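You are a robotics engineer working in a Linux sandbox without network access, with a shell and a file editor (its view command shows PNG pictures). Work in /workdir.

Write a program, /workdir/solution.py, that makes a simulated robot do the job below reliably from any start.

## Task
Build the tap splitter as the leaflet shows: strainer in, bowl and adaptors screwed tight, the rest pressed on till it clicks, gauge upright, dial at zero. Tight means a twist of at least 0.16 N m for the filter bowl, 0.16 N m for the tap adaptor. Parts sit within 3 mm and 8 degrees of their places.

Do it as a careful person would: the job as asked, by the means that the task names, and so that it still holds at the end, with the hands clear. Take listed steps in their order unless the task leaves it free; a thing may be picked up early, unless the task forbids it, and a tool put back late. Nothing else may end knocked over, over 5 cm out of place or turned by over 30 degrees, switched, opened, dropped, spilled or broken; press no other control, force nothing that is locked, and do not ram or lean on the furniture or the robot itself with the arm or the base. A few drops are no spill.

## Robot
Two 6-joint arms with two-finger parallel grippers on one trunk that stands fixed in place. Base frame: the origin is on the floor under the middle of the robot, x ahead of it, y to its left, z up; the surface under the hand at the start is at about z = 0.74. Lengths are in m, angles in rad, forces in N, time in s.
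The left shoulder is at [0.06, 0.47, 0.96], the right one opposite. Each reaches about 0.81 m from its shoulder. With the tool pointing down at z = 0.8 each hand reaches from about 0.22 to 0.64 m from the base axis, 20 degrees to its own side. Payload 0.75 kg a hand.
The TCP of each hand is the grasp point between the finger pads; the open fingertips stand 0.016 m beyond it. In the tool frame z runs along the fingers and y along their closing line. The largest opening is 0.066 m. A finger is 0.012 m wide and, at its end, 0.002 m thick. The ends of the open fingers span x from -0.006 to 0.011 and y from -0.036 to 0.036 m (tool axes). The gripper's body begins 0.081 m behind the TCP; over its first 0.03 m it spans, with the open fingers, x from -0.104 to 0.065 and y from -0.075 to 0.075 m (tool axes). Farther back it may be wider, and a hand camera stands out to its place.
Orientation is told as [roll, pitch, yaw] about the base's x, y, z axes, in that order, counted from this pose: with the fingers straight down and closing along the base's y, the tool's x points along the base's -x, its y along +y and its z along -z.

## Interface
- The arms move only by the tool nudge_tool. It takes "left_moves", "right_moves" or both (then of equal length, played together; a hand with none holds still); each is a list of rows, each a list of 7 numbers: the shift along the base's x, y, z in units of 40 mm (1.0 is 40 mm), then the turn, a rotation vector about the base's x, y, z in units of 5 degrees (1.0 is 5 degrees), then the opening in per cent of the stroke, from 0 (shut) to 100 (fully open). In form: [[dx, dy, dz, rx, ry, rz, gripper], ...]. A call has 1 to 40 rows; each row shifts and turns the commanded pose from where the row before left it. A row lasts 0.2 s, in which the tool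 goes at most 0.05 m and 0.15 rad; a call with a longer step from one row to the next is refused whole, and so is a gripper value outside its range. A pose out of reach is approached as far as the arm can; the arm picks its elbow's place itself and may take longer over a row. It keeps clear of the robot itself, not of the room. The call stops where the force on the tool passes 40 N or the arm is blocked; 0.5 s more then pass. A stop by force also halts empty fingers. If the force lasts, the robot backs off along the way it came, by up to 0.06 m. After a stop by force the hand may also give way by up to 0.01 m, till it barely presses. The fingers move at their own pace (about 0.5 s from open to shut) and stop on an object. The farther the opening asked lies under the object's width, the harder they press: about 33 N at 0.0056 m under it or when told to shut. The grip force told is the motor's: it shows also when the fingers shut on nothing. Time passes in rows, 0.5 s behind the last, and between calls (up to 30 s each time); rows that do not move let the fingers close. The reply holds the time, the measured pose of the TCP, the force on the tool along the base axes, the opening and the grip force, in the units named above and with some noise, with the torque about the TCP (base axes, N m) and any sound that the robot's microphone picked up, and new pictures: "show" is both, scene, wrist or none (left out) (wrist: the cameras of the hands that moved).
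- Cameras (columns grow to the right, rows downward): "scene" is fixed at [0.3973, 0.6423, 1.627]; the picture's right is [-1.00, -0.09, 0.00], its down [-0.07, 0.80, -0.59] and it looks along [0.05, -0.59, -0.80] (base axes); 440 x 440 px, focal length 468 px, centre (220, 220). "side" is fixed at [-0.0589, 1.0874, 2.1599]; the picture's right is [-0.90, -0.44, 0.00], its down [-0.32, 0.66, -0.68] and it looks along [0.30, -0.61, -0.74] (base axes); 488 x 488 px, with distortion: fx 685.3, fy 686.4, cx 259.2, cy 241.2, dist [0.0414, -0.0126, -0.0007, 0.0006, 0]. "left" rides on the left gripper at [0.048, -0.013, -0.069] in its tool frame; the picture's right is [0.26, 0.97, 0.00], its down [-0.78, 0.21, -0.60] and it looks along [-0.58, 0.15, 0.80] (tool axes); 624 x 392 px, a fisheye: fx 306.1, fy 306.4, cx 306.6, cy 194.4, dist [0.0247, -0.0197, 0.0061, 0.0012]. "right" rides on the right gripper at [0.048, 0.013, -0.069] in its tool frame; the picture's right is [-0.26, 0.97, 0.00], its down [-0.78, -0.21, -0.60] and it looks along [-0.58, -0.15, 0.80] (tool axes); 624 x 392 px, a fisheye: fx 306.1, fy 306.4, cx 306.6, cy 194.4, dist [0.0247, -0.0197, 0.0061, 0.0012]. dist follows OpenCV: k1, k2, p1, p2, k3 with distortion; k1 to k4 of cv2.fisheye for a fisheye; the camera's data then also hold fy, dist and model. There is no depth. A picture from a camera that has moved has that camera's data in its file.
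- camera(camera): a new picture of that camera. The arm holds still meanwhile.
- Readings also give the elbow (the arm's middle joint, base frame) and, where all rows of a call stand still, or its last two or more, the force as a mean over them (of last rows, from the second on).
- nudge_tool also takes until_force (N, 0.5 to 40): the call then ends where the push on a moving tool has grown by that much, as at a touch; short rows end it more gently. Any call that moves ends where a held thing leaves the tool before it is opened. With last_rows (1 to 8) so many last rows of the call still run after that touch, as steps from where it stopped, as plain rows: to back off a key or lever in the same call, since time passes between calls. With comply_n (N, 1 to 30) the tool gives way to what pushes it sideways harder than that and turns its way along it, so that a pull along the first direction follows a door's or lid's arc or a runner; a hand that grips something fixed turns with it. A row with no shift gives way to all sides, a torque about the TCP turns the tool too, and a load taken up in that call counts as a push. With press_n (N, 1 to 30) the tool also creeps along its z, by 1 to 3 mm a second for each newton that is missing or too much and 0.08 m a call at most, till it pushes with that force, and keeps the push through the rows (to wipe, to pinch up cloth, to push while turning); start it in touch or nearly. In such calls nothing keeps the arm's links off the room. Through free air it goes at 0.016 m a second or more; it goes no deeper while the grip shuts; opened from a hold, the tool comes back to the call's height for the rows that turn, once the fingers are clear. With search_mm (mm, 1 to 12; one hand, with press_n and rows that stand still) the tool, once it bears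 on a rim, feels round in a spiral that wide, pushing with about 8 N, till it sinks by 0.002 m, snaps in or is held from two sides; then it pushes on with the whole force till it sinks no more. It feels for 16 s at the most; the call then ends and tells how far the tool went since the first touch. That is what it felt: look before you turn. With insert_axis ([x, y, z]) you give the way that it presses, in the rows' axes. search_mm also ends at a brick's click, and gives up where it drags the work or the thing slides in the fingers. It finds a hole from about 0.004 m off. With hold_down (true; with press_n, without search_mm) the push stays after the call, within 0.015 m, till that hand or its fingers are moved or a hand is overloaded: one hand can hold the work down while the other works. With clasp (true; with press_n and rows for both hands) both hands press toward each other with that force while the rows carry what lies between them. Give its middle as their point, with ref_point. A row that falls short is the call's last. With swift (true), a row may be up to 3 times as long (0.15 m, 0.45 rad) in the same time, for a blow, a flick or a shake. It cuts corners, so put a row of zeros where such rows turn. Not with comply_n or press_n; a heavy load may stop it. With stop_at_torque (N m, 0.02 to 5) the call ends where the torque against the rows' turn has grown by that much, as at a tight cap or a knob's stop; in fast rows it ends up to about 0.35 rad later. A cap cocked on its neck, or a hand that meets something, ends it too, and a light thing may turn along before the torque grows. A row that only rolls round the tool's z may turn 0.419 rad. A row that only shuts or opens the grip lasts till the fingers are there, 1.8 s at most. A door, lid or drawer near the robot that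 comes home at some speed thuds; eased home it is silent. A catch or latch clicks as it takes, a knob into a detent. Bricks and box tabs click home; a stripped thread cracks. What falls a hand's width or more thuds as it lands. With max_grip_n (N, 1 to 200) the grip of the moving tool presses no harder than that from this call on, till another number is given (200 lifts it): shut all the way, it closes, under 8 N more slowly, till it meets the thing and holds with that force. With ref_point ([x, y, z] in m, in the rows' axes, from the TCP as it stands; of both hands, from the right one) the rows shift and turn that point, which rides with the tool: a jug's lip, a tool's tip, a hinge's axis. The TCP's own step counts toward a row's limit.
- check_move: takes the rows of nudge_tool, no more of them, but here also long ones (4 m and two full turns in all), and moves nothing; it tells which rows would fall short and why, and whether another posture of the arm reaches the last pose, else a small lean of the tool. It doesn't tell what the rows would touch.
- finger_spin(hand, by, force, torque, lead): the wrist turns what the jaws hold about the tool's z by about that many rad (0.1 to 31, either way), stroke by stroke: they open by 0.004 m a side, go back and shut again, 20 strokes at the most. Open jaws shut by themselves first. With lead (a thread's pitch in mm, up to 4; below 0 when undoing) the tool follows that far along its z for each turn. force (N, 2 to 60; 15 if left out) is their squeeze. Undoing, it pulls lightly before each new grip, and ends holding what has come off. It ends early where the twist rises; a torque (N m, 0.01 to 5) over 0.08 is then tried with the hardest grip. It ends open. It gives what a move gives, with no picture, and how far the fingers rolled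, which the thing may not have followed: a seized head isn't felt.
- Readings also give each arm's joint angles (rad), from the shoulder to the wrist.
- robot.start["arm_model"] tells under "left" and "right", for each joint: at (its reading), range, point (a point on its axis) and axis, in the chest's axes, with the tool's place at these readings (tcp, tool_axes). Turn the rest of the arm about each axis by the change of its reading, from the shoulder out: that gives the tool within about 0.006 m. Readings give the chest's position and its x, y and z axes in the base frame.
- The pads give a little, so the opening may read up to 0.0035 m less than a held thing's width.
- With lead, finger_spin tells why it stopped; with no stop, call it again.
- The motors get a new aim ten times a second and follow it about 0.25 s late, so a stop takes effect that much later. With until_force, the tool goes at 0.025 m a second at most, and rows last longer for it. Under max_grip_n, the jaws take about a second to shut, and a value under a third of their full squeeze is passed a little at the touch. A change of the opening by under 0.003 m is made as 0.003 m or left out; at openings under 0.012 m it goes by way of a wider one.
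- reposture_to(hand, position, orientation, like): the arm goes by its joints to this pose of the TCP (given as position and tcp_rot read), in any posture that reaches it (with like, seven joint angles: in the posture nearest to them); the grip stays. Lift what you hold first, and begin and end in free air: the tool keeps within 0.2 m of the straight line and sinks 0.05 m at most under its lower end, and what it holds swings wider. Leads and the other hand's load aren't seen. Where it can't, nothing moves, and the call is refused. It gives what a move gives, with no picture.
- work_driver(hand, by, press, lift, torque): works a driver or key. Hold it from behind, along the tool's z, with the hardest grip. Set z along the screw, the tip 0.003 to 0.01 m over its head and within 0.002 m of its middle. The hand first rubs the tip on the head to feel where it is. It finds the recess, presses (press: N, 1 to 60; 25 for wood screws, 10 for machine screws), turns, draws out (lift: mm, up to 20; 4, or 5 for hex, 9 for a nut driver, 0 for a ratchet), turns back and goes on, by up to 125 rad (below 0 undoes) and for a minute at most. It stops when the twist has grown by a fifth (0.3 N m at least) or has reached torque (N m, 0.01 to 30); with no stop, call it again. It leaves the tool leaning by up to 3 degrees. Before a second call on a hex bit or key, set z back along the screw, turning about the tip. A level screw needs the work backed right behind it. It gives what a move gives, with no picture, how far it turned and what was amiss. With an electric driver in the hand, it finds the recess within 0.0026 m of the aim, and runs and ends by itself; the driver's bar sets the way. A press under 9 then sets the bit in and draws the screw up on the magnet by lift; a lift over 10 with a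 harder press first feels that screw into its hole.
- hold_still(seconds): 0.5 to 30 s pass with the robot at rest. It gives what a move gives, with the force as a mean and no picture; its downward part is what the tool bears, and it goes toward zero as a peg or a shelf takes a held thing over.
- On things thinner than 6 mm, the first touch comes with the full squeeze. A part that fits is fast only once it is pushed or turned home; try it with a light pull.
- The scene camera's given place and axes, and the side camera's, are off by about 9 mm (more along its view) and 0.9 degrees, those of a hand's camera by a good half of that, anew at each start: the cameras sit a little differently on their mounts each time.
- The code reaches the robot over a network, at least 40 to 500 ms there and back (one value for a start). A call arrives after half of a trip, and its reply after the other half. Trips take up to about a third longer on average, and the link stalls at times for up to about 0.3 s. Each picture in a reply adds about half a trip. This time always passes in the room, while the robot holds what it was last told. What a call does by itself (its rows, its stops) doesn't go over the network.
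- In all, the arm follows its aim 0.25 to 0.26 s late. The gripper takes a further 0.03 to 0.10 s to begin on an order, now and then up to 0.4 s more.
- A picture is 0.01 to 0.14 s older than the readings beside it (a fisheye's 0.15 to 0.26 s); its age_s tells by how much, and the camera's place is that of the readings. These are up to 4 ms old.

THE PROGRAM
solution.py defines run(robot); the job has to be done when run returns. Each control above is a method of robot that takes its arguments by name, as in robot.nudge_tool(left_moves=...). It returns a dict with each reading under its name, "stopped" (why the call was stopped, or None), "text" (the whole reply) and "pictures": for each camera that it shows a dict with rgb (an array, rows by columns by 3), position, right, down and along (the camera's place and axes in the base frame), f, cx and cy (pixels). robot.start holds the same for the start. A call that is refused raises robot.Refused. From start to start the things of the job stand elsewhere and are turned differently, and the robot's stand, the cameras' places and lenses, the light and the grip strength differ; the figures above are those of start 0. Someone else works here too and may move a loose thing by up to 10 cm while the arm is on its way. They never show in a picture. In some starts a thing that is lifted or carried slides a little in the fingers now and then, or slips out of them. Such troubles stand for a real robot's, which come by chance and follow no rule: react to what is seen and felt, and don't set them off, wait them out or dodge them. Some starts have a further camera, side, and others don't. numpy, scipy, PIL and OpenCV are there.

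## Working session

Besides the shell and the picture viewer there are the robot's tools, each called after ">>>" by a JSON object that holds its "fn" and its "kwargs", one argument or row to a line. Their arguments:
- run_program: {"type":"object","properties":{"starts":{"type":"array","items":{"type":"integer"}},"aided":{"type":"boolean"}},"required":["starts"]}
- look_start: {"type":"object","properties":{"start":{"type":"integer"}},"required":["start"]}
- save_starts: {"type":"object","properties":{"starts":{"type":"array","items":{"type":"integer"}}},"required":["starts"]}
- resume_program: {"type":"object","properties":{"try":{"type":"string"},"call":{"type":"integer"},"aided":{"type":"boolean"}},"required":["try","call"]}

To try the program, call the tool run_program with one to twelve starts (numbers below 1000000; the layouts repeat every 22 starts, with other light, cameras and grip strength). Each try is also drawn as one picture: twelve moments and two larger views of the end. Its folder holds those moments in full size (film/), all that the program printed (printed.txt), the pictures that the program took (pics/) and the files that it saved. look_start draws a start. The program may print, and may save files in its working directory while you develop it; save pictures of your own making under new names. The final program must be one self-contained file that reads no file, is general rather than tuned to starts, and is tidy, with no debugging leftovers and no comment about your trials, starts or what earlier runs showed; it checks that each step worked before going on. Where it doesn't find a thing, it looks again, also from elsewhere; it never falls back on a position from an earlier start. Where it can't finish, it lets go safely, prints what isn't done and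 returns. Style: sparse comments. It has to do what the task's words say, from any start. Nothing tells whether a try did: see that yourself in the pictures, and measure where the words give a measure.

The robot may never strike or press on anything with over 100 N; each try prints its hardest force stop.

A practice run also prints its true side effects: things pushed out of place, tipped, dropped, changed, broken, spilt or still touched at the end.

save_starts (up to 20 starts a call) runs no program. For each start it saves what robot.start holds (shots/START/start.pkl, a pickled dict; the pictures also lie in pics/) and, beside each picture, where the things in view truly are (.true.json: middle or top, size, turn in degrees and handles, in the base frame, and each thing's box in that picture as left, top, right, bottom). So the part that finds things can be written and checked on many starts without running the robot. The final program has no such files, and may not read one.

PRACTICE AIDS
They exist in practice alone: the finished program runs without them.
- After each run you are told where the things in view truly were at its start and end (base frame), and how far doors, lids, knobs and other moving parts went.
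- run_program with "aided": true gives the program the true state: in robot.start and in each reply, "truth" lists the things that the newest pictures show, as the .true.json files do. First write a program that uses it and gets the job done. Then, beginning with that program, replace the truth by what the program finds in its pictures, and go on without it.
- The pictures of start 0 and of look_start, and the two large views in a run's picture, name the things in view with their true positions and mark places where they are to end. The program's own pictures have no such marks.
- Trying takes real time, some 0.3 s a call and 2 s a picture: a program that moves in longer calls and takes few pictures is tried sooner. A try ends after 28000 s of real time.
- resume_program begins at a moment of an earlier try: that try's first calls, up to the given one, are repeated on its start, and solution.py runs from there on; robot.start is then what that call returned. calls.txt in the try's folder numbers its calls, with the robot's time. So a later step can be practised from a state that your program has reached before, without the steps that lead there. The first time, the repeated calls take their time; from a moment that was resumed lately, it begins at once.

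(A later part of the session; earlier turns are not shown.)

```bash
s=s.replace('''class Bench:''','''def lookout(arm, x, y, z, yaw, pitch):
    return backward(inv(arm.shoulder) @ pose((x, y * arm.side, z), rot(Z * arm.side * yaw * DEG) @ rot(Y * pitch * DEG) @ DOWN))


class Bench:''').replace('''            for x, y, z, yaw, pitch in SURVEY:
                q = backward(inv(arm.shoulder) @ pose((x, y * arm.side, z), rot(Z * arm.side * yaw * DEG) @ rot(Y * pitch * DEG) @ DOWN))
                arm.follow([q, q, q])
''','''            for view in SURVEY:
                arm.follow([lookout(arm, *view)] * 3)
''').replace('''            self.park(arm)
''','''            arm.follow([mirrored(PARKED, arm)])
''').replace('''    def park(self, arm):
        arm.follow([mirrored(PARKED, arm)])

''','')
open('/workdir/src/f_bench.py','w').write(s)
s=open('/workdir/dev/logged.py').read()
s=s.replace("            if r.get('stopped') or extra: print('   [%d]' % (self.base + len(self.log)), r.get('stopped'), extra)\n","            self.time = r.get('time_s', self.time)\n            if 'truth' in r and name == 'camera': self.truth = r['truth']\n            if r.get('stopped') or extra: say('    !', str(r.get('stopped'))[:110], extra)\n")
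s=s.replace("robot, robot.start, robot.Refused, [], 0","robot, robot.start, robot.Refused, [], 0\n        self.time, self.truth = 0, []")
s=s.replace("    print('checkpoint', n)","    say('checkpoint', n)")
s=s.replace("_main = run",'''_DBG = open('dbg.txt', 'w', buffering=1)
_print = print
def say(*a): _print('%d %.0f' % (LOG.base + len(LOG.log), LOG.time), *a, file=_DBG)
def print(*a, **k): _print(*a, **k); say('##', *a)
def f6(v): return (v * [1e3, 1e3, 1e3, 57.3, 57.3, 57.3]).round(1)
def state(arm): return '%s %s' % (arm.wrench.round(2).tolist(), arm.opening)
_NAME = {'mesh strainer':'strainer','filter bowl':'bowl','tap adaptor':'adaptor','valve handle':'handle','timer dial':'dial','pressure gauge':'gauge','hose connector':'connector','sprinkler head':'sprinkler','spray nozzle':'nozzle'}
def true(part):
    t = sorted([t for t in LOG.truth if _NAME.get(t['name']) == part.kind], key=lambda t: norm(part.middle - t['centre']))
    if not t: return ''
    return 'T%s d%s tilt %d/%d yaw %d/%d' % (t[0]['centre'], ((part.middle - t[0]['centre']) * 1e3).round(1).tolist(), angle(part.pose[:3, 2], Z) / DEG + .5, t[0]['tilt'], heading(part.pose[:2, 0]) / DEG, t[0]['yaw'])
def peek(b):
    if not PEEK or 'truth' not in LOG.start or not b.held: return ''
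    LOG.camera(camera=b.arm.hand)
    return true(Part(b.held.kind, b.arm.tool() @ b.hold, 0))
PEEK = True
_main = run''').replace("print('cpu', round(time.process_time()))","say('cpu', round(time.process_time()))")
open('/workdir/dev/logged.py','w').write(s)
s=open('/workdir/dev/core.py').read()
s+='''def say(*a): pass
def true(*a): return ''
def checkpoint(*a): pass
def f6(v): return (v*[1e3,1e3,1e3,57.3,57.3,57.3]).round(1)
'''
open('/workdir/dev/core.py','w').write(s)
E
cd dev; cat > t26.py <<'E'
from replay import *
from multiprocessing import Pool
def one(run):
    s=int(run.split('start')[1]); R=Replay(run); R.log=[(n,k,dict(r,stopped=r.get('stopped'))) for n,k,r in R.log]; b=Builder(R); b.take_stock(); out=[f'start {s} {len(b.parts)}']
    b.robot=None
    for a in b.arms: a.robot=None
    fitted=[]; t0=time.time(); txt=''
    for step in STEPS:
        seat=b.board@step.seat
        for part in [p for p in b.loose(step.kind) if p not in [f[0] for f in fitted]][:1]:
            scene=b.scene(part,*(f[0] for f in fitted))+[(f[0].shape,f[1]) for f in fitted]
            c,moves=plan(b.arms,part,seat,scene); txt+=' %s %d(%.0f)'%(part.kind[:3],len(moves),c)
            if not moves:
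                t1=time.time(); c,m=snatch(b.arms,part,b.scene(part)); t2=time.time()
                if m:
                    m=m[0]; tool=part.pose@m.grasp; q=m.arm.solve(tool); m.arm.joints=m.arm.solve(withdrawn(tool)); L=lay_down(m.arm,part,inv(m.grasp),m.width,b.scene(part))
                    out.append(' '.join(map(str,('   ',part.kind,part.middle,'%.1f'%c,m.arm.hand,'w',round(m.width*1e3),'gap %.1f'%(clearance(m.arm,q,min(STROKE,m.width+SLACK),b.scene(part))[0]*1e3),'lean',round(angle(tool[:3,2],-Z)/DEG),'y',m.grasp[:3,1],q,'->',apply(L.place,part.shape.middle),round(angle(L.place[:3,2],Z)/DEG),'%.0fs %.0fs'%(t2-t1,time.time()-t2)))))
                else: out.append(f'    {part.kind} {part.middle} NONE')
            fitted.append((part,seat))
    out[0]+=txt+' %.0fs'%(time.time()-t0)
    return '\n'.join(out)
if __name__=='__main__':
    for r in Pool(2).imap(one,[f'021_start{s}' for s in sys.argv[1:]]): print(r,flush=True)
E
export OMP_NUM_THREADS=1 OPENBLAS_NUM_THREADS=1; python3 t26.py 2 3 4 7 9 10 11 13 14 21
```

```text
start 2 13 str 1(1) bow 2(8) ada 3(16) ada 3(17) ada 2(11) han 1(3) han 0(inf) han 0(inf) gau 2(10) dia 1(4) con 2(10) spr 1(2) noz 2(8) 18s
    handle [0.63 0.03 0.75] NONE
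    handle [0.78 0.49 0.75] 1.3 left w 6 gap 9.9 lean 54 y [ 0.05 -1.    0.  ] [ 0.15  1.15  0.92 -1.19  0.46  1.41] -> [0.34 0.37 0.75] 0 1s 0s
start 3 13 str 1(1) bow 2(8) ada 2(10) ada 2(14) ada 2(11) han 1(3) han 0(inf) han 2(9) gau 2(9) dia 1(4) con 3(14) spr 1(2) noz 3(14) 20s
    handle [0.79 0.48 0.75] 1.0 left w 6 gap 11.7 lean 47 y [-0.    1.   -0.02] [ 0.04  1.11  0.94 -0.28  0.31  0.27] -> [0.52 0.53 0.75] 0 1s 0s
start 4 13 str 1(1) bow 2(8) ada 2(10) ada 2(12) ada 1(1) han 1(2) han 0(inf) han 2(8) gau 2(9) dia 1(4) con 3(16) spr 1(2) noz 2(8) 19s
    handle [0.61 0.23 0.75] 1.7 left w 44 gap 6.9 lean 12 y [ 0.99 -0.14 -0.04] [-0.42  1.    0.94 -0.01  0.98 -0.46] -> [0.44 0.45 0.75] 0 5s 0s
start 7 13 str 1(1) bow 2(9) ada 2(12) ada 2(12) ada 2(10) han 1(3) han 1(5) han 2(9) gau 2(12) dia 1(4) con 2(8) spr 1(6) noz 2(8) 9s
start 9 13 str 1(2) bow 2(10) ada 2(11) ada 2(10) ada 0(inf) han 1(8) han 2(8) han 2(7) gau 2(7) dia 1(12) con 2(10) spr 1(0) noz 2(10) 11s
    adaptor [ 0.76 -0.35  0.75] 4.4 right w 33 gap 3.2 lean 35 y [-0.8   0.59 -0.07] [0.12 1.18 0.7  0.15 0.62 1.48] -> [ 0.44 -0.45  0.75] 111 1s 0s
start 10 13 str 1(1) bow 2(8) ada 2(10) ada 2(12) ada 2(10) han 0(inf) han 1(5) han 2(8) gau 2(10) dia 2(11) con 2(9) spr 1(2) noz 2(8) 19s
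    handle [0.75 0.31 0.75] 1.3 left w 44 gap 10.6 lean 44 y [-0.99  0.13  0.03] [-0.21  1.09  0.96 -0.31  0.32 -2.73] -> [0.53 0.4  0.75] 0 1s 0s
start 11 13 str 1(3) bow 1(10) ada 2(10) ada 2(10) ada 2(10) han 2(10) han 0(inf) han 2(7) gau 2(6) dia 1(22) con 2(13) spr 1(0) noz 0(inf) 19s
    handle [ 0.61 -0.11  0.75] 2.6 right w 44 gap 4.3 lean 31 y [ 0.99  0.15 -0.01] [ 0.68  1.1   0.83 -0.49  0.85  0.97] -> [ 0.33 -0.07  0.75] 0 4s 0s
    nozzle [ 0.78 -0.4   0.75] 5.3 right w 30 gap 3.6 lean 43 y [ 0.86 -0.4   0.32] [-0.04  1.18  0.74  0.59  0.63 -1.52] -> [ 0.52 -0.53  0.75] 95 2s 0s
start 13 13 str 1(6) bow 1(12) ada 2(10) ada 2(10) ada 2(10) han 2(8) han 2(7) han 0(inf) gau 2(6) dia 2(14) con 2(8) spr 1(0) noz 2(8) 15s
    handle [ 0.62 -0.07  0.75] 6.6 right w 44 gap 3.1 lean 30 y [ 0.91 -0.27  0.3 ] [0.59 1.17 0.68 0.12 0.77 0.45] -> [ 0.33 -0.07  0.75] 0 3s 0s
start 14 13 str 1(1) bow 2(8) ada 3(16) ada 2(12) ada 0(inf) han 1(3) han 1(8) han 2(8) gau 2(10) dia 1(4) con 2(8) spr 1(2) noz 2(8) 12s
    adaptor [ 0.75 -0.28  0.76] 2.8 right w 33 gap 7.3 lean 45 y [-0.93 -0.32  0.2 ] [ 0.39  1.18  0.78 -0.72  0.61 -1.54] -> [ 0.43 -0.33  0.75] 111 1s 0s
start 21 13 str 1(1) bow 2(9) ada 2(12) ada 2(11) ada 2(10) han 1(7) han 2(9) han 2(8) gau 2(8) dia 1(6) con 1(10) spr 2(8) noz 2(8) 11s
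```

```bash
cd /workdir; ls; ls src dev; wc -l src/*.py dev/logged.py; cat dev/mk.sh; cat dev/logged.py
```

```text
__pycache__
dev
pics
runs
shots
solution.py
src
start0
view
dev:
an5.py
an6.py
base.py
board.pkl
cal0.pkl
cal1.pkl
cal2.pkl
col.pkl
col0.py
core.py
d26.py
d7.py
e1.py
e2.py
e3.py
e4.py
e5.py
e6.py
err0.pkl
err13.pkl
err15.pkl
err17.pkl
err2.pkl
err9.pkl
fing.pkl
fit2.py
fitboard.py
fitfing.py
fitfing2.py
fitparts.py
kin1.py
kin2.py
kin3.py
layouts.pkl
logged.py
mfit.py
mk.sh
mont.py
parts.pkl
parts2.pkl
replay.py
sfm.pkl
sfm.py
sfm2.pkl
show.py
survey.py
t1.py
t10.py
t11.py
t12.py
t13.py
t14.py
t15.py
t16.py
t17.py
t18.py
t19.py
t2.py
t20.py
t21.py
t22.py
t23.py
t24.py
t25.py
t26.py
t3.py
t4.py
t5.py
t6.py
t7.py
t8.py
t9.py
tr.py
vb.py
x1.py
x10.py
x11.py
x2.py
x3.py
x4.py
x5.py
x6.py
x7.py
x8.py
x9.py
xlib.py

src:
a_head.py
b_shape.py
c_models.py
d_arm.py
e_vision.py
f_bench.py
g_parts.py
h_plan.py
i_work.py
   84 src/a_head.py
  154 src/b_shape.py
  117 src/c_models.py
  149 src/d_arm.py
  162 src/e_vision.py
  105 src/f_bench.py
   96 src/g_parts.py
  248 src/h_plan.py
  432 src/i_work.py
   66 dev/logged.py
 1613 total
#!/bin/bash
cd /workdir; cat src/*.py "$@" dev/logged.py > solution.py; python3 -m py_compile solution.py


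import pickle, time, traceback, os, copy
np.set_printoptions(precision=2, suppress=True, linewidth=200)
class Logged:
    def __init__(self, robot):
        self.robot, self.start, self.Refused, self.log, self.base = robot, robot.start, robot.Refused, [], 0
        self.time, self.truth = 0, []
    def __getattr__(self, name):
        def call(**kw):
            r = getattr(self.robot, name)(**kw)
            keep = dict(r)
            if r.get('pictures'):
                keep['pictures'] = {k: {a: b for a, b in v.items() if a != 'rgb'} for k, v in r['pictures'].items()}
            self.log.append((name, kw, keep))
            extra = [l for l in r['text'].split('\n') if 'heard' in l or 'sound' in l.lower() or 'click' in l]
            self.time = r.get('time_s', self.time)
            if 'truth' in r and name == 'camera': self.truth = r['truth']
            if r.get('stopped') or extra: say('    !', str(r.get('stopped'))[:110], extra)
            return r
        return call
    def dump(self):
        pickle.dump((self.start, self.log), open('log.pkl', 'wb'))
import io
class _P(pickle.Pickler):
    def persistent_id(self, o):
        if isinstance(o, Logged): return 'robot'
        if isinstance(o, type) and globals().get(o.__name__) is o and o.__name__[0].isupper() and o.__name__ != 'Rotation': return 'c:' + o.__name__
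        if isinstance(o, Shape):
            for k, v in list(SHAPES.items()) + [('BOARD', BOARD), ('LEAFLET', LEAFLET)]:
                if v is o: return 's:' + k
class _U(pickle.Unpickler):
    def persistent_load(self, k):
        return LOG if k == 'robot' else globals()[k[2:]] if k[0] == 'c' or k[2:].isupper() else SHAPES[k[2:]]
def checkpoint(b, extra=None):
    n = LOG.base + len(LOG.log)
    with open('state%d.pkl' % n, 'wb') as f: _P(f).dump((b, extra))
    say('checkpoint', n)
def restore(run, n):
    LOG.base = n
    return _U(open('/workdir/runs/%s/state%d.pkl' % (run, n), 'rb')).load()
_DBG = open('dbg.txt', 'w', buffering=1)
_print = print
def say(*a): _print('%d %.0f' % (LOG.base + len(LOG.log), LOG.time), *a, file=_DBG)
def print(*a, **k): _print(*a, **k); say('##', *a)
def f6(v): return (v * [1e3, 1e3, 1e3, 57.3, 57.3, 57.3]).round(1)
def state(arm): return '%s %s' % (arm.wrench.round(2).tolist(), arm.opening)
_NAME = {'mesh strainer':'strainer','filter bowl':'bowl','tap adaptor':'adaptor','valve handle':'handle','timer dial':'dial','pressure gauge':'gauge','hose connector':'connector','sprinkler head':'sprinkler','spray nozzle':'nozzle'}
def true(part):
    t = sorted([t for t in LOG.truth if _NAME.get(t['name']) == part.kind], key=lambda t: norm(part.middle - t['centre']))
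    if not t: return ''
    return 'T%s d%s tilt %d/%d yaw %d/%d' % (t[0]['centre'], ((part.middle - t[0]['centre']) * 1e3).round(1).tolist(), angle(part.pose[:3, 2], Z) / DEG + .5, t[0]['tilt'], heading(part.pose[:2, 0]) / DEG, t[0]['yaw'])
def peek(b):
    if not PEEK or 'truth' not in LOG.start or not b.held: return ''
    LOG.camera(camera=b.arm.hand)
    return true(Part(b.held.kind, b.arm.tool() @ b.hold, 0))
PEEK = True
_main = run
def run(robot):
    global LOG
    LOG = Logged(robot)
    try:
        _main(LOG)
    finally:
        LOG.dump()
        say('cpu', round(time.process_time()))
```

```bash
cd /workdir; cat src/a_head.py src/b_shape.py src/c_models.py
```

```text
"""Builds the tap splitter: models of its parts are fitted to the hand cameras' pictures."""
import collections
import functools
import itertools

import cv2
import numpy as np
from scipy import ndimage
from scipy.optimize import least_squares
from scipy.spatial.transform import Rotation

MM, DEG = 0.001, np.pi / 180
TABLE = 0.74
X, Y, Z = np.eye(3)
norm, inv = np.linalg.norm, np.linalg.inv


# ---------------------------------------------------------------- poses

def unit(v):
    return v / np.maximum(norm(v, axis=-1, keepdims=True), 1e-12)


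def wrap(a, period=2 * np.pi):
    return (a + period / 2) % period - period / 2


def rot(v):
    angle = np.sqrt(v[0] ** 2 + v[1] ** 2 + v[2] ** 2) + 1e-30
    k = np.array([[0, -v[2], v[1]], [v[2], 0, -v[0]], [-v[1], v[0], 0]]) / angle
    return np.eye(3) + np.sin(angle) * k + (1 - np.cos(angle)) * k @ k


def rotvec(r):
    return Rotation.from_matrix(r).as_rotvec()


def swing(a, b):
    """The shortest rotation vector that turns direction a into b."""
    axis = np.cross(a, b)
    return unit(axis) * np.arctan2(norm(axis), np.dot(a, b))


def angle(a, b):
    return np.arctan2(norm(np.cross(a, b)), np.dot(a, b))


def heading(v):
    return np.arctan2(v[1], v[0])


def level(a):
    return np.array([np.cos(a), np.sin(a), 0.0])


def pose(p=(0, 0, 0), r=np.eye(3)):
    t = np.eye(4)
    t[:3, :3], t[:3, 3] = r, p
    return t


def spin(axis, angles):
    """Poses turned by these angles about axis 0, 1 or 2."""
    t, i, j = np.tile(np.eye(4), np.shape(angles) + (1, 1)), (axis + 1) % 3, (axis + 2) % 3
    t[..., i, i], t[..., j, j], t[..., j, i], t[..., i, j] = np.cos(angles), np.cos(angles), np.sin(angles), -np.sin(angles)
    return t


def apply(t, points):
    return np.asarray(points) @ t[:3, :3].T + t[:3, 3]


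def moved(t, step):
    """Pose t shifted by step[:3] and turned about its own origin by step[3:], in the outer axes."""
    return pose(t[:3, 3] + step[:3], rot(step[3:]) @ t[:3, :3])


def shifted(t, shift):
    return pose(t[:3, 3] + shift, t[:3, :3])


def between(a, b):
    return np.concatenate([b[..., :3, 3] - a[..., :3, 3], rotvec(b[..., :3, :3] @ a[..., :3, :3].swapaxes(-1, -2))], -1)


# ---------------------------------------------------------------- solid models (mm in, m out)

(NOTHING, TOP, GREEN, BRASS, BLACK, SLATE, GREY, WHITE, RED, ORANGE, BLUE, LIME, YELLOW, GLASS, MESH, FINGER, PAPER,
 PRINT) = range(18)


class Shape:
    """A union of cone frusta and convex prisms, with the lines on it that can show as edges."""

    def __init__(self, spacing=1.5):
        self.spacing = spacing
        self.cones, self.prisms, self.lines = [], [], []

    def count(self, length):
        return int(length / self.spacing + 0.37) + 1

    def line(self, a, b):
        a, b = np.array(a, float), np.array(b, float)
        n = self.count(norm(b - a))
        self.lines.append(np.c_[(a + np.outer((np.arange(n) + 0.5) / n, b - a)) * MM, np.tile(unit(b - a), (n, 1))])

    def lathe(self, profile, at=(0, 0, 0), axis=Z, edges=True):
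        """Rows of (height, radius[, colour from here on])."""
        at, frame = np.array(at, float), rot(swing(Z, axis)) if axis[2] > -0.99 else np.diag([1.0, -1, -1])
        colour, slope = None, None
        for a, b in zip(profile, list(profile[1:]) + [None]):
            before, colour = (colour, slope), a[2] if len(a) > 2 else colour
            slope = np.arctan2(b[1] - a[1], b[0] - a[0]) if b else None
            if b and b[0] - a[0] > 0.01:
                self.cones.append([*(at + a[0] * axis) * MM, *axis, (b[0] - a[0]) * MM, a[1] * MM, b[1] * MM, colour, edges])
            if edges and (slope is None or before[0] != colour or abs(slope - before[1]) > 25 * DEG):
                turn = np.linspace(0, 2 * np.pi, max(8, self.count(2 * np.pi * a[1])), endpoint=False)
                ring = np.c_[np.cos(turn), np.sin(turn), 0 * turn] @ frame.T
                self.lines.append(np.c_[(at + a[0] * axis + a[1] * ring) * MM, np.cross(axis, ring)])
        return self

    def disc(self, radius, colour, at, axis=Z):
        return self.lathe([(0, radius, colour), (0.05, radius)], at, axis)

    def prism(self, foot, head, colour, edges=True):
        foot, head = np.array(foot, float), np.array(head, float)
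        middle, planes = np.r_[foot, head].mean(0), []
        sides = np.stack([foot, np.roll(foot, -1, 0), np.roll(head, -1, 0), head], 1)
        for face in [foot, head, *sides]:
            centre = face.mean(0)
            normal = unit(np.cross(face - centre, np.roll(face, -1, 0) - centre).sum(0))
            normal *= np.sign(normal @ (centre - middle))
            planes.append([*normal, normal @ centre * MM])
        self.prisms.append((planes + planes[:1] * (10 - len(planes)), np.r_[foot, head] * MM, colour))
        for a, b, c, d in sides if edges else []:
            self.line(d, c)
            if norm(d - a) > 1:
                self.line(a, b)
                self.line(a, d)
        return self

    def slab(self, outline, low, high, colour):
        return self.prism([(x, y, low) for x, y in outline], [(x, y, high) for x, y in outline], colour)

    def box(self, x, y, half_x, half_y, low, high, colour, corner=0):
        quarter = [(half_x, half_y - corner), (half_x - corner, half_y)] if corner else [(half_x, half_y)]
        half = quarter + [(-a, b) for a, b in quarter[::-1]]
        return self.slab([(x + s * a, y + s * b) for s in (1, -1) for a, b in half], low, high, colour)

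    def done(self):
        cones = self.cones = np.array(self.cones).reshape(-1, 11)
        self.lines = np.concatenate(self.lines) if self.lines else np.zeros((0, 6))
        self.planes = np.array([p[0] for p in self.prisms]).reshape(-1, 10, 4)
        self.colours = np.array(list(cones[:, 9]) + [p[2] for p in self.prisms], int)
        self.centres = np.array(list(cones[:, :3] + cones[:, 3:6] * cones[:, 6:7] / 2)
                                + [p[1].mean(0) for p in self.prisms])
        self.radii = np.r_[np.hypot(cones[:, 6] / 2, cones[:, 7:9].max(1)),
                           [norm(p[1] - p[1].mean(0), axis=1).max() for p in self.prisms]]
        turn = np.linspace(0, 2 * np.pi, 24, endpoint=False)
        rings = [c[:3] + c[3:6] * h + r * np.c_[np.cos(turn), np.sin(turn), 0 * turn] @ rot(swing(Z, c[3:6])).T
                 for c in cones for h, r in ((0, c[7]), (c[6], c[8]))]
        self.corners = np.concatenate(rings + [p[1] for p in self.prisms])
        self.middle = (self.corners.min(0) + self.corners.max(0)) / 2
        self.radius = norm(self.corners - self.middle, axis=1).max()
        counts = [self.count(h / MM) if h > 0.9 * MM else 0 for h in cones[:, 6] * cones[:, 10]]
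        self.limbs = np.array([(i, (k + 0.5) / n, side) for i, n in enumerate(counts)
                               for k in range(n) for side in (-1, 1)]).reshape(-1, 3)
        return self

    def outline(self, eye):
        """Points and tangents of the fixed lines and of the cones' limbs as seen from eye."""
        c = self.cones[self.limbs[:, 0].astype(int)]
        axis, slope, along = c[:, 3:6], (c[:, 8] - c[:, 7]) / c[:, 6], self.limbs[:, 1] * c[:, 6]
        height = ((eye - c[:, :3]) * axis).sum(1)
        out = eye - c[:, :3] - height[:, None] * axis
        cos = np.clip((c[:, 7] + slope * height) / (norm(out, axis=1) + 1e-9), -1, 1)
        radial = cos[:, None] * unit(out) + (self.limbs[:, 2] * np.sqrt(1 - cos ** 2))[:, None] * np.cross(axis, unit(out))
        points = c[:, :3] + along[:, None] * axis + (c[:, 7] + slope * along)[:, None] * radial
        points[abs(cos) == 1] = eye
        return np.r_[self.lines[:, :3], points], np.r_[self.lines[:, 3:], unit(axis + slope[:, None] * radial)]

    def cast(self, eye, rays):
        """Distance and colour of the first hit of each ray."""
        near = np.flatnonzero(((self.middle - eye) ** 2).sum() - (rays @ (self.middle - eye)) ** 2 < self.radius ** 2)
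        offset = self.centres - eye
        ray, solid = np.nonzero((offset ** 2).sum(1) - (rays[near] @ offset.T) ** 2 < self.radii ** 2)
        ray = near[ray]
        hits, round_ = np.full(len(ray), np.inf), solid < len(self.cones)
        with np.errstate(divide='ignore', invalid='ignore'):
            c, d = self.cones[solid[round_]], rays[ray[round_]]
            e, slope = eye - c[:, :3], (c[:, 8] - c[:, 7]) / c[:, 6]
            ez, dz = (e * c[:, 3:6]).sum(1), (d * c[:, 3:6]).sum(1) + 1e-12
            near, far = np.sort([-ez / dz, (c[:, 6] - ez) / dz], 0)
            r = c[:, 7] + slope * ez
            qa, qb = 1 - dz ** 2 * (1 + slope ** 2), (e * d).sum(1) - ez * dz - r * slope * dz
            qc = (e * e).sum(1) - ez ** 2 - r ** 2
            wall = (-qb - np.sqrt(qb ** 2 - qa * qc)) / qa
            hits[round_] = np.where((qa * near + 2 * qb) * near + qc <= 0, near,
                                    np.where((wall >= near) & (wall <= far), wall, np.inf))
            planes = self.planes[solid[~round_] - len(self.cones)]
            facing = np.einsum('nfk,nk->nf', planes[..., :3], rays[ray[~round_]]) + 1e-12
            t = (planes[..., 3] - planes[..., :3] @ eye) / facing
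            near, far = np.where(facing < 0, t, -np.inf).max(1), np.where(facing > 0, t, np.inf).min(1)
            hits[~round_] = np.where(near <= far, near, np.inf)
        order = np.flatnonzero((hits > 0) & (hits < np.inf))
        order = order[np.argsort(-hits[order])]
        depth, colour = np.full(len(rays), np.inf), np.zeros(len(rays), int)
        depth[ray[order]], colour[ray[order]] = hits[order], self.colours[solid[order]]
        return depth, colour

    def distance(self, points, within):
        """Distance of each point from the surface (below 0 inside), but no more than within."""
        near = np.flatnonzero(norm(points - self.middle, axis=1) < self.radius + within)
        offset = (points[near] ** 2).sum(1)[:, None] - 2 * points[near] @ self.centres.T + (self.centres ** 2).sum(1)
        point, solid = np.nonzero(offset < (self.radii + within) ** 2)
        point, round_, gaps = near[point], solid < len(self.cones), np.zeros(len(point))
        c = self.cones[solid[round_]]
        e = points[point[round_]] - c[:, :3]
        along = (e * c[:, 3:6]).sum(1)
        out = norm(e - along[:, None] * c[:, 3:6], axis=1) - c[:, 7] - (c[:, 8] - c[:, 7]) * np.clip(along / c[:, 6], 0, 1)
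        along = abs(along - c[:, 6] / 2) - c[:, 6] / 2
        gaps[round_] = np.where((out > 0) & (along > 0), np.hypot(out, along), np.maximum(out, along))
        planes = self.planes[solid[~round_] - len(self.cones)]
        gaps[~round_] = (np.einsum('nfk,nk->nf', planes[..., :3], points[point[~round_]]) - planes[..., 3]).max(1)
        result = np.full(len(points), float(within))
        np.minimum.at(result, point, gaps)
        return result


def cast(scene, eye, rays):
    """Distance, colour and index of what each ray meets in a list of (shape, pose)."""
    depth, colour, index = np.full(len(rays), np.inf), np.zeros(len(rays), int), np.full(len(rays), -1)
    for i, (shape, at) in enumerate(scene):
        d, c = shape.cast(apply(inv(at), eye), rays @ at[:3, :3])
        nearer = d < depth
        depth[nearer], colour[nearer], index[nearer] = d[nearer], c[nearer], i
    return depth, colour, index



def board_shape():
    s = Shape(2.5).box(0, 0, 199.5, 89.4, 0, 16, GREEN)
    for x, y in itertools.product((-190, 190), (-80, 80)):
        s.lathe([(16, 3.7, GREY), (18.1, 3.7)], (x, y, 0))
    s.lathe([(-179.2, 12, BRASS), (165.9, 12)], (0, 45.5, 34.2), X)
    nut = [(45.5 + 17 * np.cos(k * np.pi / 3), 34.2 + 17 * np.sin(k * np.pi / 3)) for k in range(6)]
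    for a, b in ((-197.3, -179.2), (165.9, 183.9)):
        s.prism([(a, y, z) for y, z in nut], [(b, y, z) for y, z in nut], BRASS)
    s.lathe([(16, 21.9, BLACK), (53, 21.9), (53, 18), (63.1, 16.7)], (*FILTER, 0)).disc(10.2, BLACK, (*FILTER, 63.1))
    s.box(*TIMER, 35.6, 35.5, 16, 54.4, SLATE, 2).box(*TIMER, 4.37, 2.18, 54.4, 65.9, WHITE)
    for valve, outlet in zip(VALVES, OUTLETS):
        s.lathe([(outlet[1], 9.3, BRASS), (45.5, 9.3)], (valve[0], 0, 34.3), Y)
        s.lathe([(16, 12.7, BRASS), (43, 13.1), (49.5, 10.1)], (*valve, 0)).box(*valve, 4.26, 2.36, 49.5, 59, BRASS)
        s.lathe([(16, 14.85, BRASS), (51.6, 14.85), (51.6, 13), (63.4, 12.1)], (*outlet, 0))
        s.disc(8.8, BRASS, (*outlet, 63.4))
    return s.lathe([(34, 9.9, BRASS), (57.2, 9.9), (57.2, 5.65), (68.5, 5.65)], (*POST, 0)).done()


def leaflet_shape():
    def face(u, v, proud=0.0):
        return u, v * 0.485 - 0.875 * proud, v * 0.875 + 0.485 * proud

    side = [(0, 0), face(0, 297)[1:], (150, 260), (190, 0)]
    s = Shape(6).prism([(-210, y, z) for y, z in side], [(210, y, z) for y, z in side], PAPER)
    sketch = np.array([(-58, 37), (-40, 64), (58, 44), (42, 14)])
    for outline, colour in ([([(73, 19), (195, 19), (195, 74), (73, 74)], GREEN), (sketch, GREEN), (sketch + (-131, 181), GREEN)]
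                            + [(sketch * 0.9 + (134 * i, 3 + 84 * j), PRINT) for i, j in ((-1, 0), (-1, 1), (0, 1), (1, 1))]):
        s.prism([face(u, v) for u, v in outline], [face(u, v, 0.3) for u, v in outline], colour)
    return s.done()


def handle_shape():
    s = Shape(1).lathe([(0, 8.9, RED), (14, 8.9), (16.1, 7)])
    wing = [(6, 1), (21.8, 1), (21.8, 17.6), (19, 20.8), (11.5, 20.8), (6, 15)]
    for k in (-1, 1):
        s.prism([(k * x, -2.75, z) for x, z in wing], [(k * x, 2.75, z) for x, z in wing], RED)
    return s.done()


def gauge_shape():
    s = Shape(1).lathe([(0, 10.8, BRASS), (14.6, 10.8), (14.6, 22.1, BLACK), (29.5, 22.1)]).disc(19.9, WHITE, (0, 0, 29.5))
    for k in range(11):
        out, side = level((225 - 27 * k) * DEG)[:2], level((135 - 27 * k) * DEG)[:2]
        s.slab([out * r + side * w for r, w in ((14.4, -0.5), (18.5, -0.5), (18.5, 0.5), (14.4, 0.5))], 29.5, 29.6, MESH)
    out, side = level(225 * DEG)[:2], level(135 * DEG)[:2]
    return s.slab([out + side * 1.3, out * 15.5, out - side * 1.3], 29.5, 29.7, RED).disc(1.9, BLACK, (0, 0, 29.7)).done()


def socket(profile, mouth):
    return Shape(1).lathe(profile).disc(mouth, BLACK, (0, 0, 0), -Z).done()


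def finger_sections(opening, side):
    """Cross-sections of one finger: at its tip, where its straight edges end, and at its root."""
    return [[(x, side * (opening / 2 / MM + y), z) for x, y in ((near, inner), (far, inner), (far, outer), (near, outer))]
            for z, near, far, inner, outer in ((15, 8.62, -1.51, 0, 1.23), (-30, 18.22, -17.5, 4.45, 19.75),
                                               (-75, 26, -33, 8, 30))]


def finger_shape(opening):
    s = Shape(1.5)
    for side in (-1, 1):
        tip, waist, root = finger_sections(opening, side)
        s.prism(tip, waist, FINGER, False).prism(waist, root, FINGER, False)
        s.lathe([(5, 12, FINGER), (28, 12)], (17, side * opening / 2 / MM, -51), side * Y, False)
        for k in range(4):
            s.line(tip[k], waist[k])
            s.line(tip[k], tip[k - 1])
    return s.done()


FILTER, TIMER, POST = (-148.2, 45.5), (-68.1, 40.5), (115, 49.3)
VALVES, OUTLETS = [(x, -4.7) for x in (9.9, 79.9, 149.9)], [(x, -59.7) for x in (9.9, 79.9, 149.9)]
BOARD, LEAFLET = board_shape(), leaflet_shape()
TABLETOP = Shape().prism([(x, y, -30) for x, y in ((-2e3, -2e3), (2e3, -2e3), (2e3, 2e3), (-2e3, 2e3))],
                         [(x, y, 0) for x, y in ((-2e3, -2e3), (2e3, -2e3), (2e3, 2e3), (-2e3, 2e3))], TOP, False).done()
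SHAPES = {
    'strainer': Shape(1).lathe([(0, 9.7, RED), (6, 9.7), (6, 9.5, MESH), (44, 9.5), (44, 9.7, RED), (50, 9.7)])
    .disc(6.85, BLACK, (0, 0, 50)).disc(6.85, BLACK, (0, 0, 0), -Z).done(),
    'bowl': socket([(0, 21.7, BLACK), (14, 21.7), (14, 20.3, GLASS), (53.5, 20.3), (56.2, 17.7)], 17.9),
    'adaptor': socket([(0, 16.4, GREY), (16, 16.4), (18, 14.5), (18, 7.8), (23.6, 7.8), (27.3, 6.1), (30, 7.7),
                       (33.2, 7.7, BLACK), (36, 7.7, GREY), (38.3, 7.7), (40, 6.4)], 13),
    'handle': handle_shape(),
    'dial': Shape(1).lathe([(0, 20.9, ORANGE), (14.9, 20.9), (17.8, 19.6)])
    .slab([(-6.2, -8.1), (6.2, -8.1), (0, 18.65)], 17.8, 18.3, WHITE).done(),
    'gauge': gauge_shape(),
    'connector': socket([(0, 14.9, LIME), (22, 14.9), (24.8, 13), (24.8, 11.2, BLACK), (29.5, 11.2), (29.5, 12.3),
                         (31.5, 13.8), (43.7, 13.8), (47.8, 9.9), (47.8, 8.5, YELLOW), (72, 8.5)], 7.9),
    'sprinkler': socket([(0, 14.9, BLUE), (22.3, 14.9), (25.8, 13), (25.8, 9.9), (33.3, 9.9), (42.3, 23.1), (48.4, 23.1)], 7.9),
    'nozzle': socket([(0, 14.9, ORANGE), (22, 14.9), (24.8, 13), (24.8, 11.2, BLACK), (31.6, 11.2), (31.6, 13, ORANGE),
                      (45.4, 13), (73.9, 6)], 7.9),
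}


def box_points(low, high, spacing=13):
    axes = [np.linspace(a, b, int((b - a) / spacing) + 2) for a, b in zip(low, high)]
    points = np.array(list(itertools.product(*axes)))
    return points[((points == low) | (points == high)).any(1)] * MM


# The right gripper's rail, its plate, the camera, the housing opposite and the wrist; the left one mirrors it.
BODY = np.concatenate([box_points((-23, -76, -98), (23, 76, -70), 16), box_points((-37, -40, -98), (32, 40, -85), 24),
                       box_points((40, -1, -90), (63, 27, -69)), box_points((-105, -23, -135), (-82, 23, -96)),
                       box_points((-70, -23, -135), (-35, 23, -108), 18), box_points((-38, -38, -240), (38, 38, -150), 39)])


def finger_points(opening):
    points = []
    for side in (-1, 1):
        tip, waist, root = (np.r_[s, (s + np.roll(s, 1, 0)) / 2] for s in np.array(finger_sections(opening, side)))
        points += [tip + k * (waist - tip) for k in (0, 0.1, 0.22, 0.36, 0.5, 0.66, 0.82)]
        points += [waist + k * (root - waist) for k in (0, 0.2, 0.45)]
        points += [[(x, side * (opening / 2 / MM + y), z) for x, z in ((25, -42), (29, -51), (20, -62), (-20, -62))
                    for y in (7, 17, 29)]]
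    return np.concatenate(points) * MM
```

```bash
cd /workdir; cat src/d_arm.py
```

```text
# ---------------------------------------------------------------- arms

DOWN = np.diag([-1.0, 1.0, -1.0])
UPPER, BEND = np.hypot(0.06, 0.3), np.arctan2(0.06, 0.3)
LOWEST, HIGHEST = np.array([-2.0, -1.5, 0.52, -2.8, 0.2, -2.9]), np.array([2.0, 1.21, 2.9, 2.8, 2.1, 2.9])
STROKE = 0.066
STIFFNESS = np.array([200, 210, 280, 150, 150, 100])


def forward(q):
    """Tool pose from the shoulder for rows of six joint angles."""
    a, b, c, d, e, f = np.moveaxis(q, -1, 0)
    return (spin(2, a) @ spin(1, b) @ pose((0.06, 0, 0.3)) @ spin(1, c) @ pose((0, 0, 0.3))
            @ spin(2, d) @ spin(1, e) @ spin(2, f) @ pose((0, 0, 0.2)))


def backward(t):
    """Joint angles for tool poses from the shoulder; beyond reach the elbow is straight."""
    wrist = t[..., :3, 3] - 0.2 * t[..., :3, 2]
    elbow = np.arccos(np.clip(((wrist ** 2).sum(-1) - UPPER ** 2 - 0.09) / (0.6 * UPPER), -1, 1))
    turn = np.arctan2(wrist[..., 1], wrist[..., 0])
    lift = (np.arctan2(norm(wrist[..., :2], axis=-1), wrist[..., 2])
            - np.arctan2(0.3 * np.sin(elbow), UPPER + 0.3 * np.cos(elbow)))
    m = spin(1, -lift - elbow) @ spin(2, -turn) @ t
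    return np.stack([turn, lift - BEND, elbow + BEND, np.arctan2(m[..., 1, 2], m[..., 0, 2]),
                     np.arccos(np.clip(m[..., 2, 2], -1, 1)), np.arctan2(m[..., 2, 1], -m[..., 2, 0])], -1)


def jacobian(q):
    return between(forward(q), forward(q + 1e-6 * np.eye(6))).T / 1e-6


def leeway(q):
    return np.minimum(q - LOWEST, HIGHEST - q).min(-1)


def play(q):
    """How far the command has to lead each joint on its way back and on its way forth, for friction and weight."""
    reach = norm(forward(q)[:2, 3])
    return -np.array([3, 88 * reach, 14, 3.5, 3.5, 4]) * 1e-3, np.array([3, 0, 2, 3.5, 3.5, 4]) * 1e-3


class Mishap(Exception):
    """Something went otherwise than planned, so the step has to be taken up anew."""


class Arm:
    """One arm. Joint angles are as read; poses are true ones, by way of the calibrated errors."""

    def __init__(self, robot, hand):
        self.robot, self.hand, self.side = robot, hand, 1 if hand == 'left' else -1
        self.shoulder = pose(np.add(robot.start['chest position'], robot.start['arm_model'][hand]['point'][1]))
        self.grip, self.table_colour, self.clicked = 100, None, False
        self.take(robot.start)
        shot = robot.start['pictures'][hand]
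        axes = Rotation.from_matrix(np.array([shot['right'], shot['down'], shot['along']]).T).as_matrix()
        self.stated_mount = pose((0.048, -0.013 * self.side, -0.0697), self.read[:3, :3].T @ axes)
        self.correct(np.zeros(18))
        self.resync()

    def correct(self, errors):
        self.base, self.offsets, self.mount = moved(self.shoulder, errors[:6]), errors[6:12], moved(self.stated_mount, errors[12:])

    def tool(self, q=None):
        return self.base @ forward((self.joints if q is None else q) + self.offsets)

    def solve(self, tool):
        return backward(inv(self.base) @ tool) - self.offsets

    def take(self, reply):
        self.reply, self.opening = reply, reply[self.hand + '_opening']
        self.wrench = np.r_[reply[self.hand + '_contact_force'], reply[self.hand + '_ft_torque']]
        self.clicked |= any(sound in str(reply.get('heard')) for sound in ('click', 'snap'))
        turn = Rotation.from_euler('xyz', reply[self.hand + '_tcp_rot']).as_matrix()
        self.read = pose(reply[self.hand + '_position'], turn @ DOWN)
        self.joints = backward(inv(self.shoulder) @ self.read)

    def resync(self):
        self.aim, self.planned, self.lead, self.trim, self.unsure = self.read, self.joints, np.zeros(6), np.zeros(6), True

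    def begin(self, q):
        """Goes to these joint angles by an absolute command, so that the commanded pose is known from here on."""
        aim = self.shoulder @ forward(q)
        self.take(self.robot.reposture_to(hand=self.hand, position=list(aim[:3, 3]), like=self.reply[self.hand + '_joint angles'],
                                          orientation=list(Rotation.from_matrix(aim[:3, :3] @ DOWN).as_euler('xyz'))))
        self.resync()
        if not self.reply['stopped']:
            self.aim, self.planned, self.unsure = aim, q, False

    def send(self, aims, **options):
        """Commands a list of joint angles, one row or more for each. Tells whether all rows ran."""
        rows = []
        for aim in self.shoulder @ forward(np.array(aims)):
            step = between(self.aim, aim)
            count = int(max(norm(step[:3]) / 0.045, norm(step[3:]) / 0.14)) + 1
            rows += [[*step[:3] / count / 0.04, *step[3:] / count / (5 * DEG), self.grip]] * count
            self.aim = aim
        for first in range(0, len(rows), 40):
            self.take(self.robot.nudge_tool(**{self.hand + '_moves': rows[first:first + 40]}, **options))
            if self.reply['stopped'] or 'out of reach' in self.reply['text']:
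                self.resync()
                return False
        return True

    def follow(self, route, pace=1.0, force=np.zeros(3), **options):
        """Goes through these joint angles, pushing with the force; each joint is led by its friction's play."""
        aims = []
        for goal in route:
            poses = forward(np.linspace(self.planned, goal, 9))
            steps = between(poses[:-1], poses[1:])
            count = int(8 * max(norm(steps[:, :3], axis=1).max() / 0.04, norm(steps[:, 3:], axis=1).max() / 0.13) / pace) + 1
            for q in np.linspace(self.planned, goal, count + 1)[1:]:
                self.lead = np.clip(self.lead + 4 * (q - self.planned), *play(q))
                self.planned = q
                aims.append(q + self.lead + self.trim + (jacobian(q)[:3].T @ force / STIFFNESS if force.any() else 0))
        return self.send(aims, **options)

    def settle(self, goal, way=-Z, tolerance=1.2 * MM, route=()):
        """Comes to the goal with every joint moving as it will go on along way, till the lag is learnt."""
        q = self.solve(goal)
        signs = np.where(self.solve(shifted(goal, 0.01 * way)) - q > -1e-3, 1, -1)
        signs[1] = 1
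        back = signs * np.array([8, 16, 12, 14, 12, 14]) * 1e-3
        for _ in range(5):
            arrived = self.follow([*route, q - back, q - back, q - back / 2, q], 0.7)
            route, miss = (), between(goal, self.tool())
            say('   settle', f6(miss), state(self))  # dbg
            if norm(miss[:3]) > 0.03 or norm(miss[3:]) > 0.15:
                raise Mishap('the arm did not get to its place')
            if arrived:
                self.trim = self.trim + (q - self.joints) * (0.4 if norm(miss[:3]) < 3 * MM else 0.7)
            along = miss[:3] @ way
            if norm(miss[:3] - along * way) < tolerance and abs(along) < 3 * tolerance and norm(miss[3:]) < tolerance / 0.06:
                break

    def push(self, force):
        """In touch with something: sets the command so that the force reads as this one, straight up, and nothing else."""
        aim = backward(inv(self.shoulder) @ self.aim) + jacobian(self.joints).T @ (self.wrench - np.r_[Z * force, 0, 0, 0]) / STIFFNESS
        arrived = self.send([aim] * 3)
        self.planned = self.joints
        return arrived

    def seek(self, force):
        """Feels round for the hole under the held part and pushes it in."""
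        self.take(self.robot.nudge_tool(**{self.hand + '_moves': [[0] * 6 + [self.grip]] * 2}, press_n=force, search_mm=4,
                                        insert_axis=[0, 0, -1]))
        self.resync()
```

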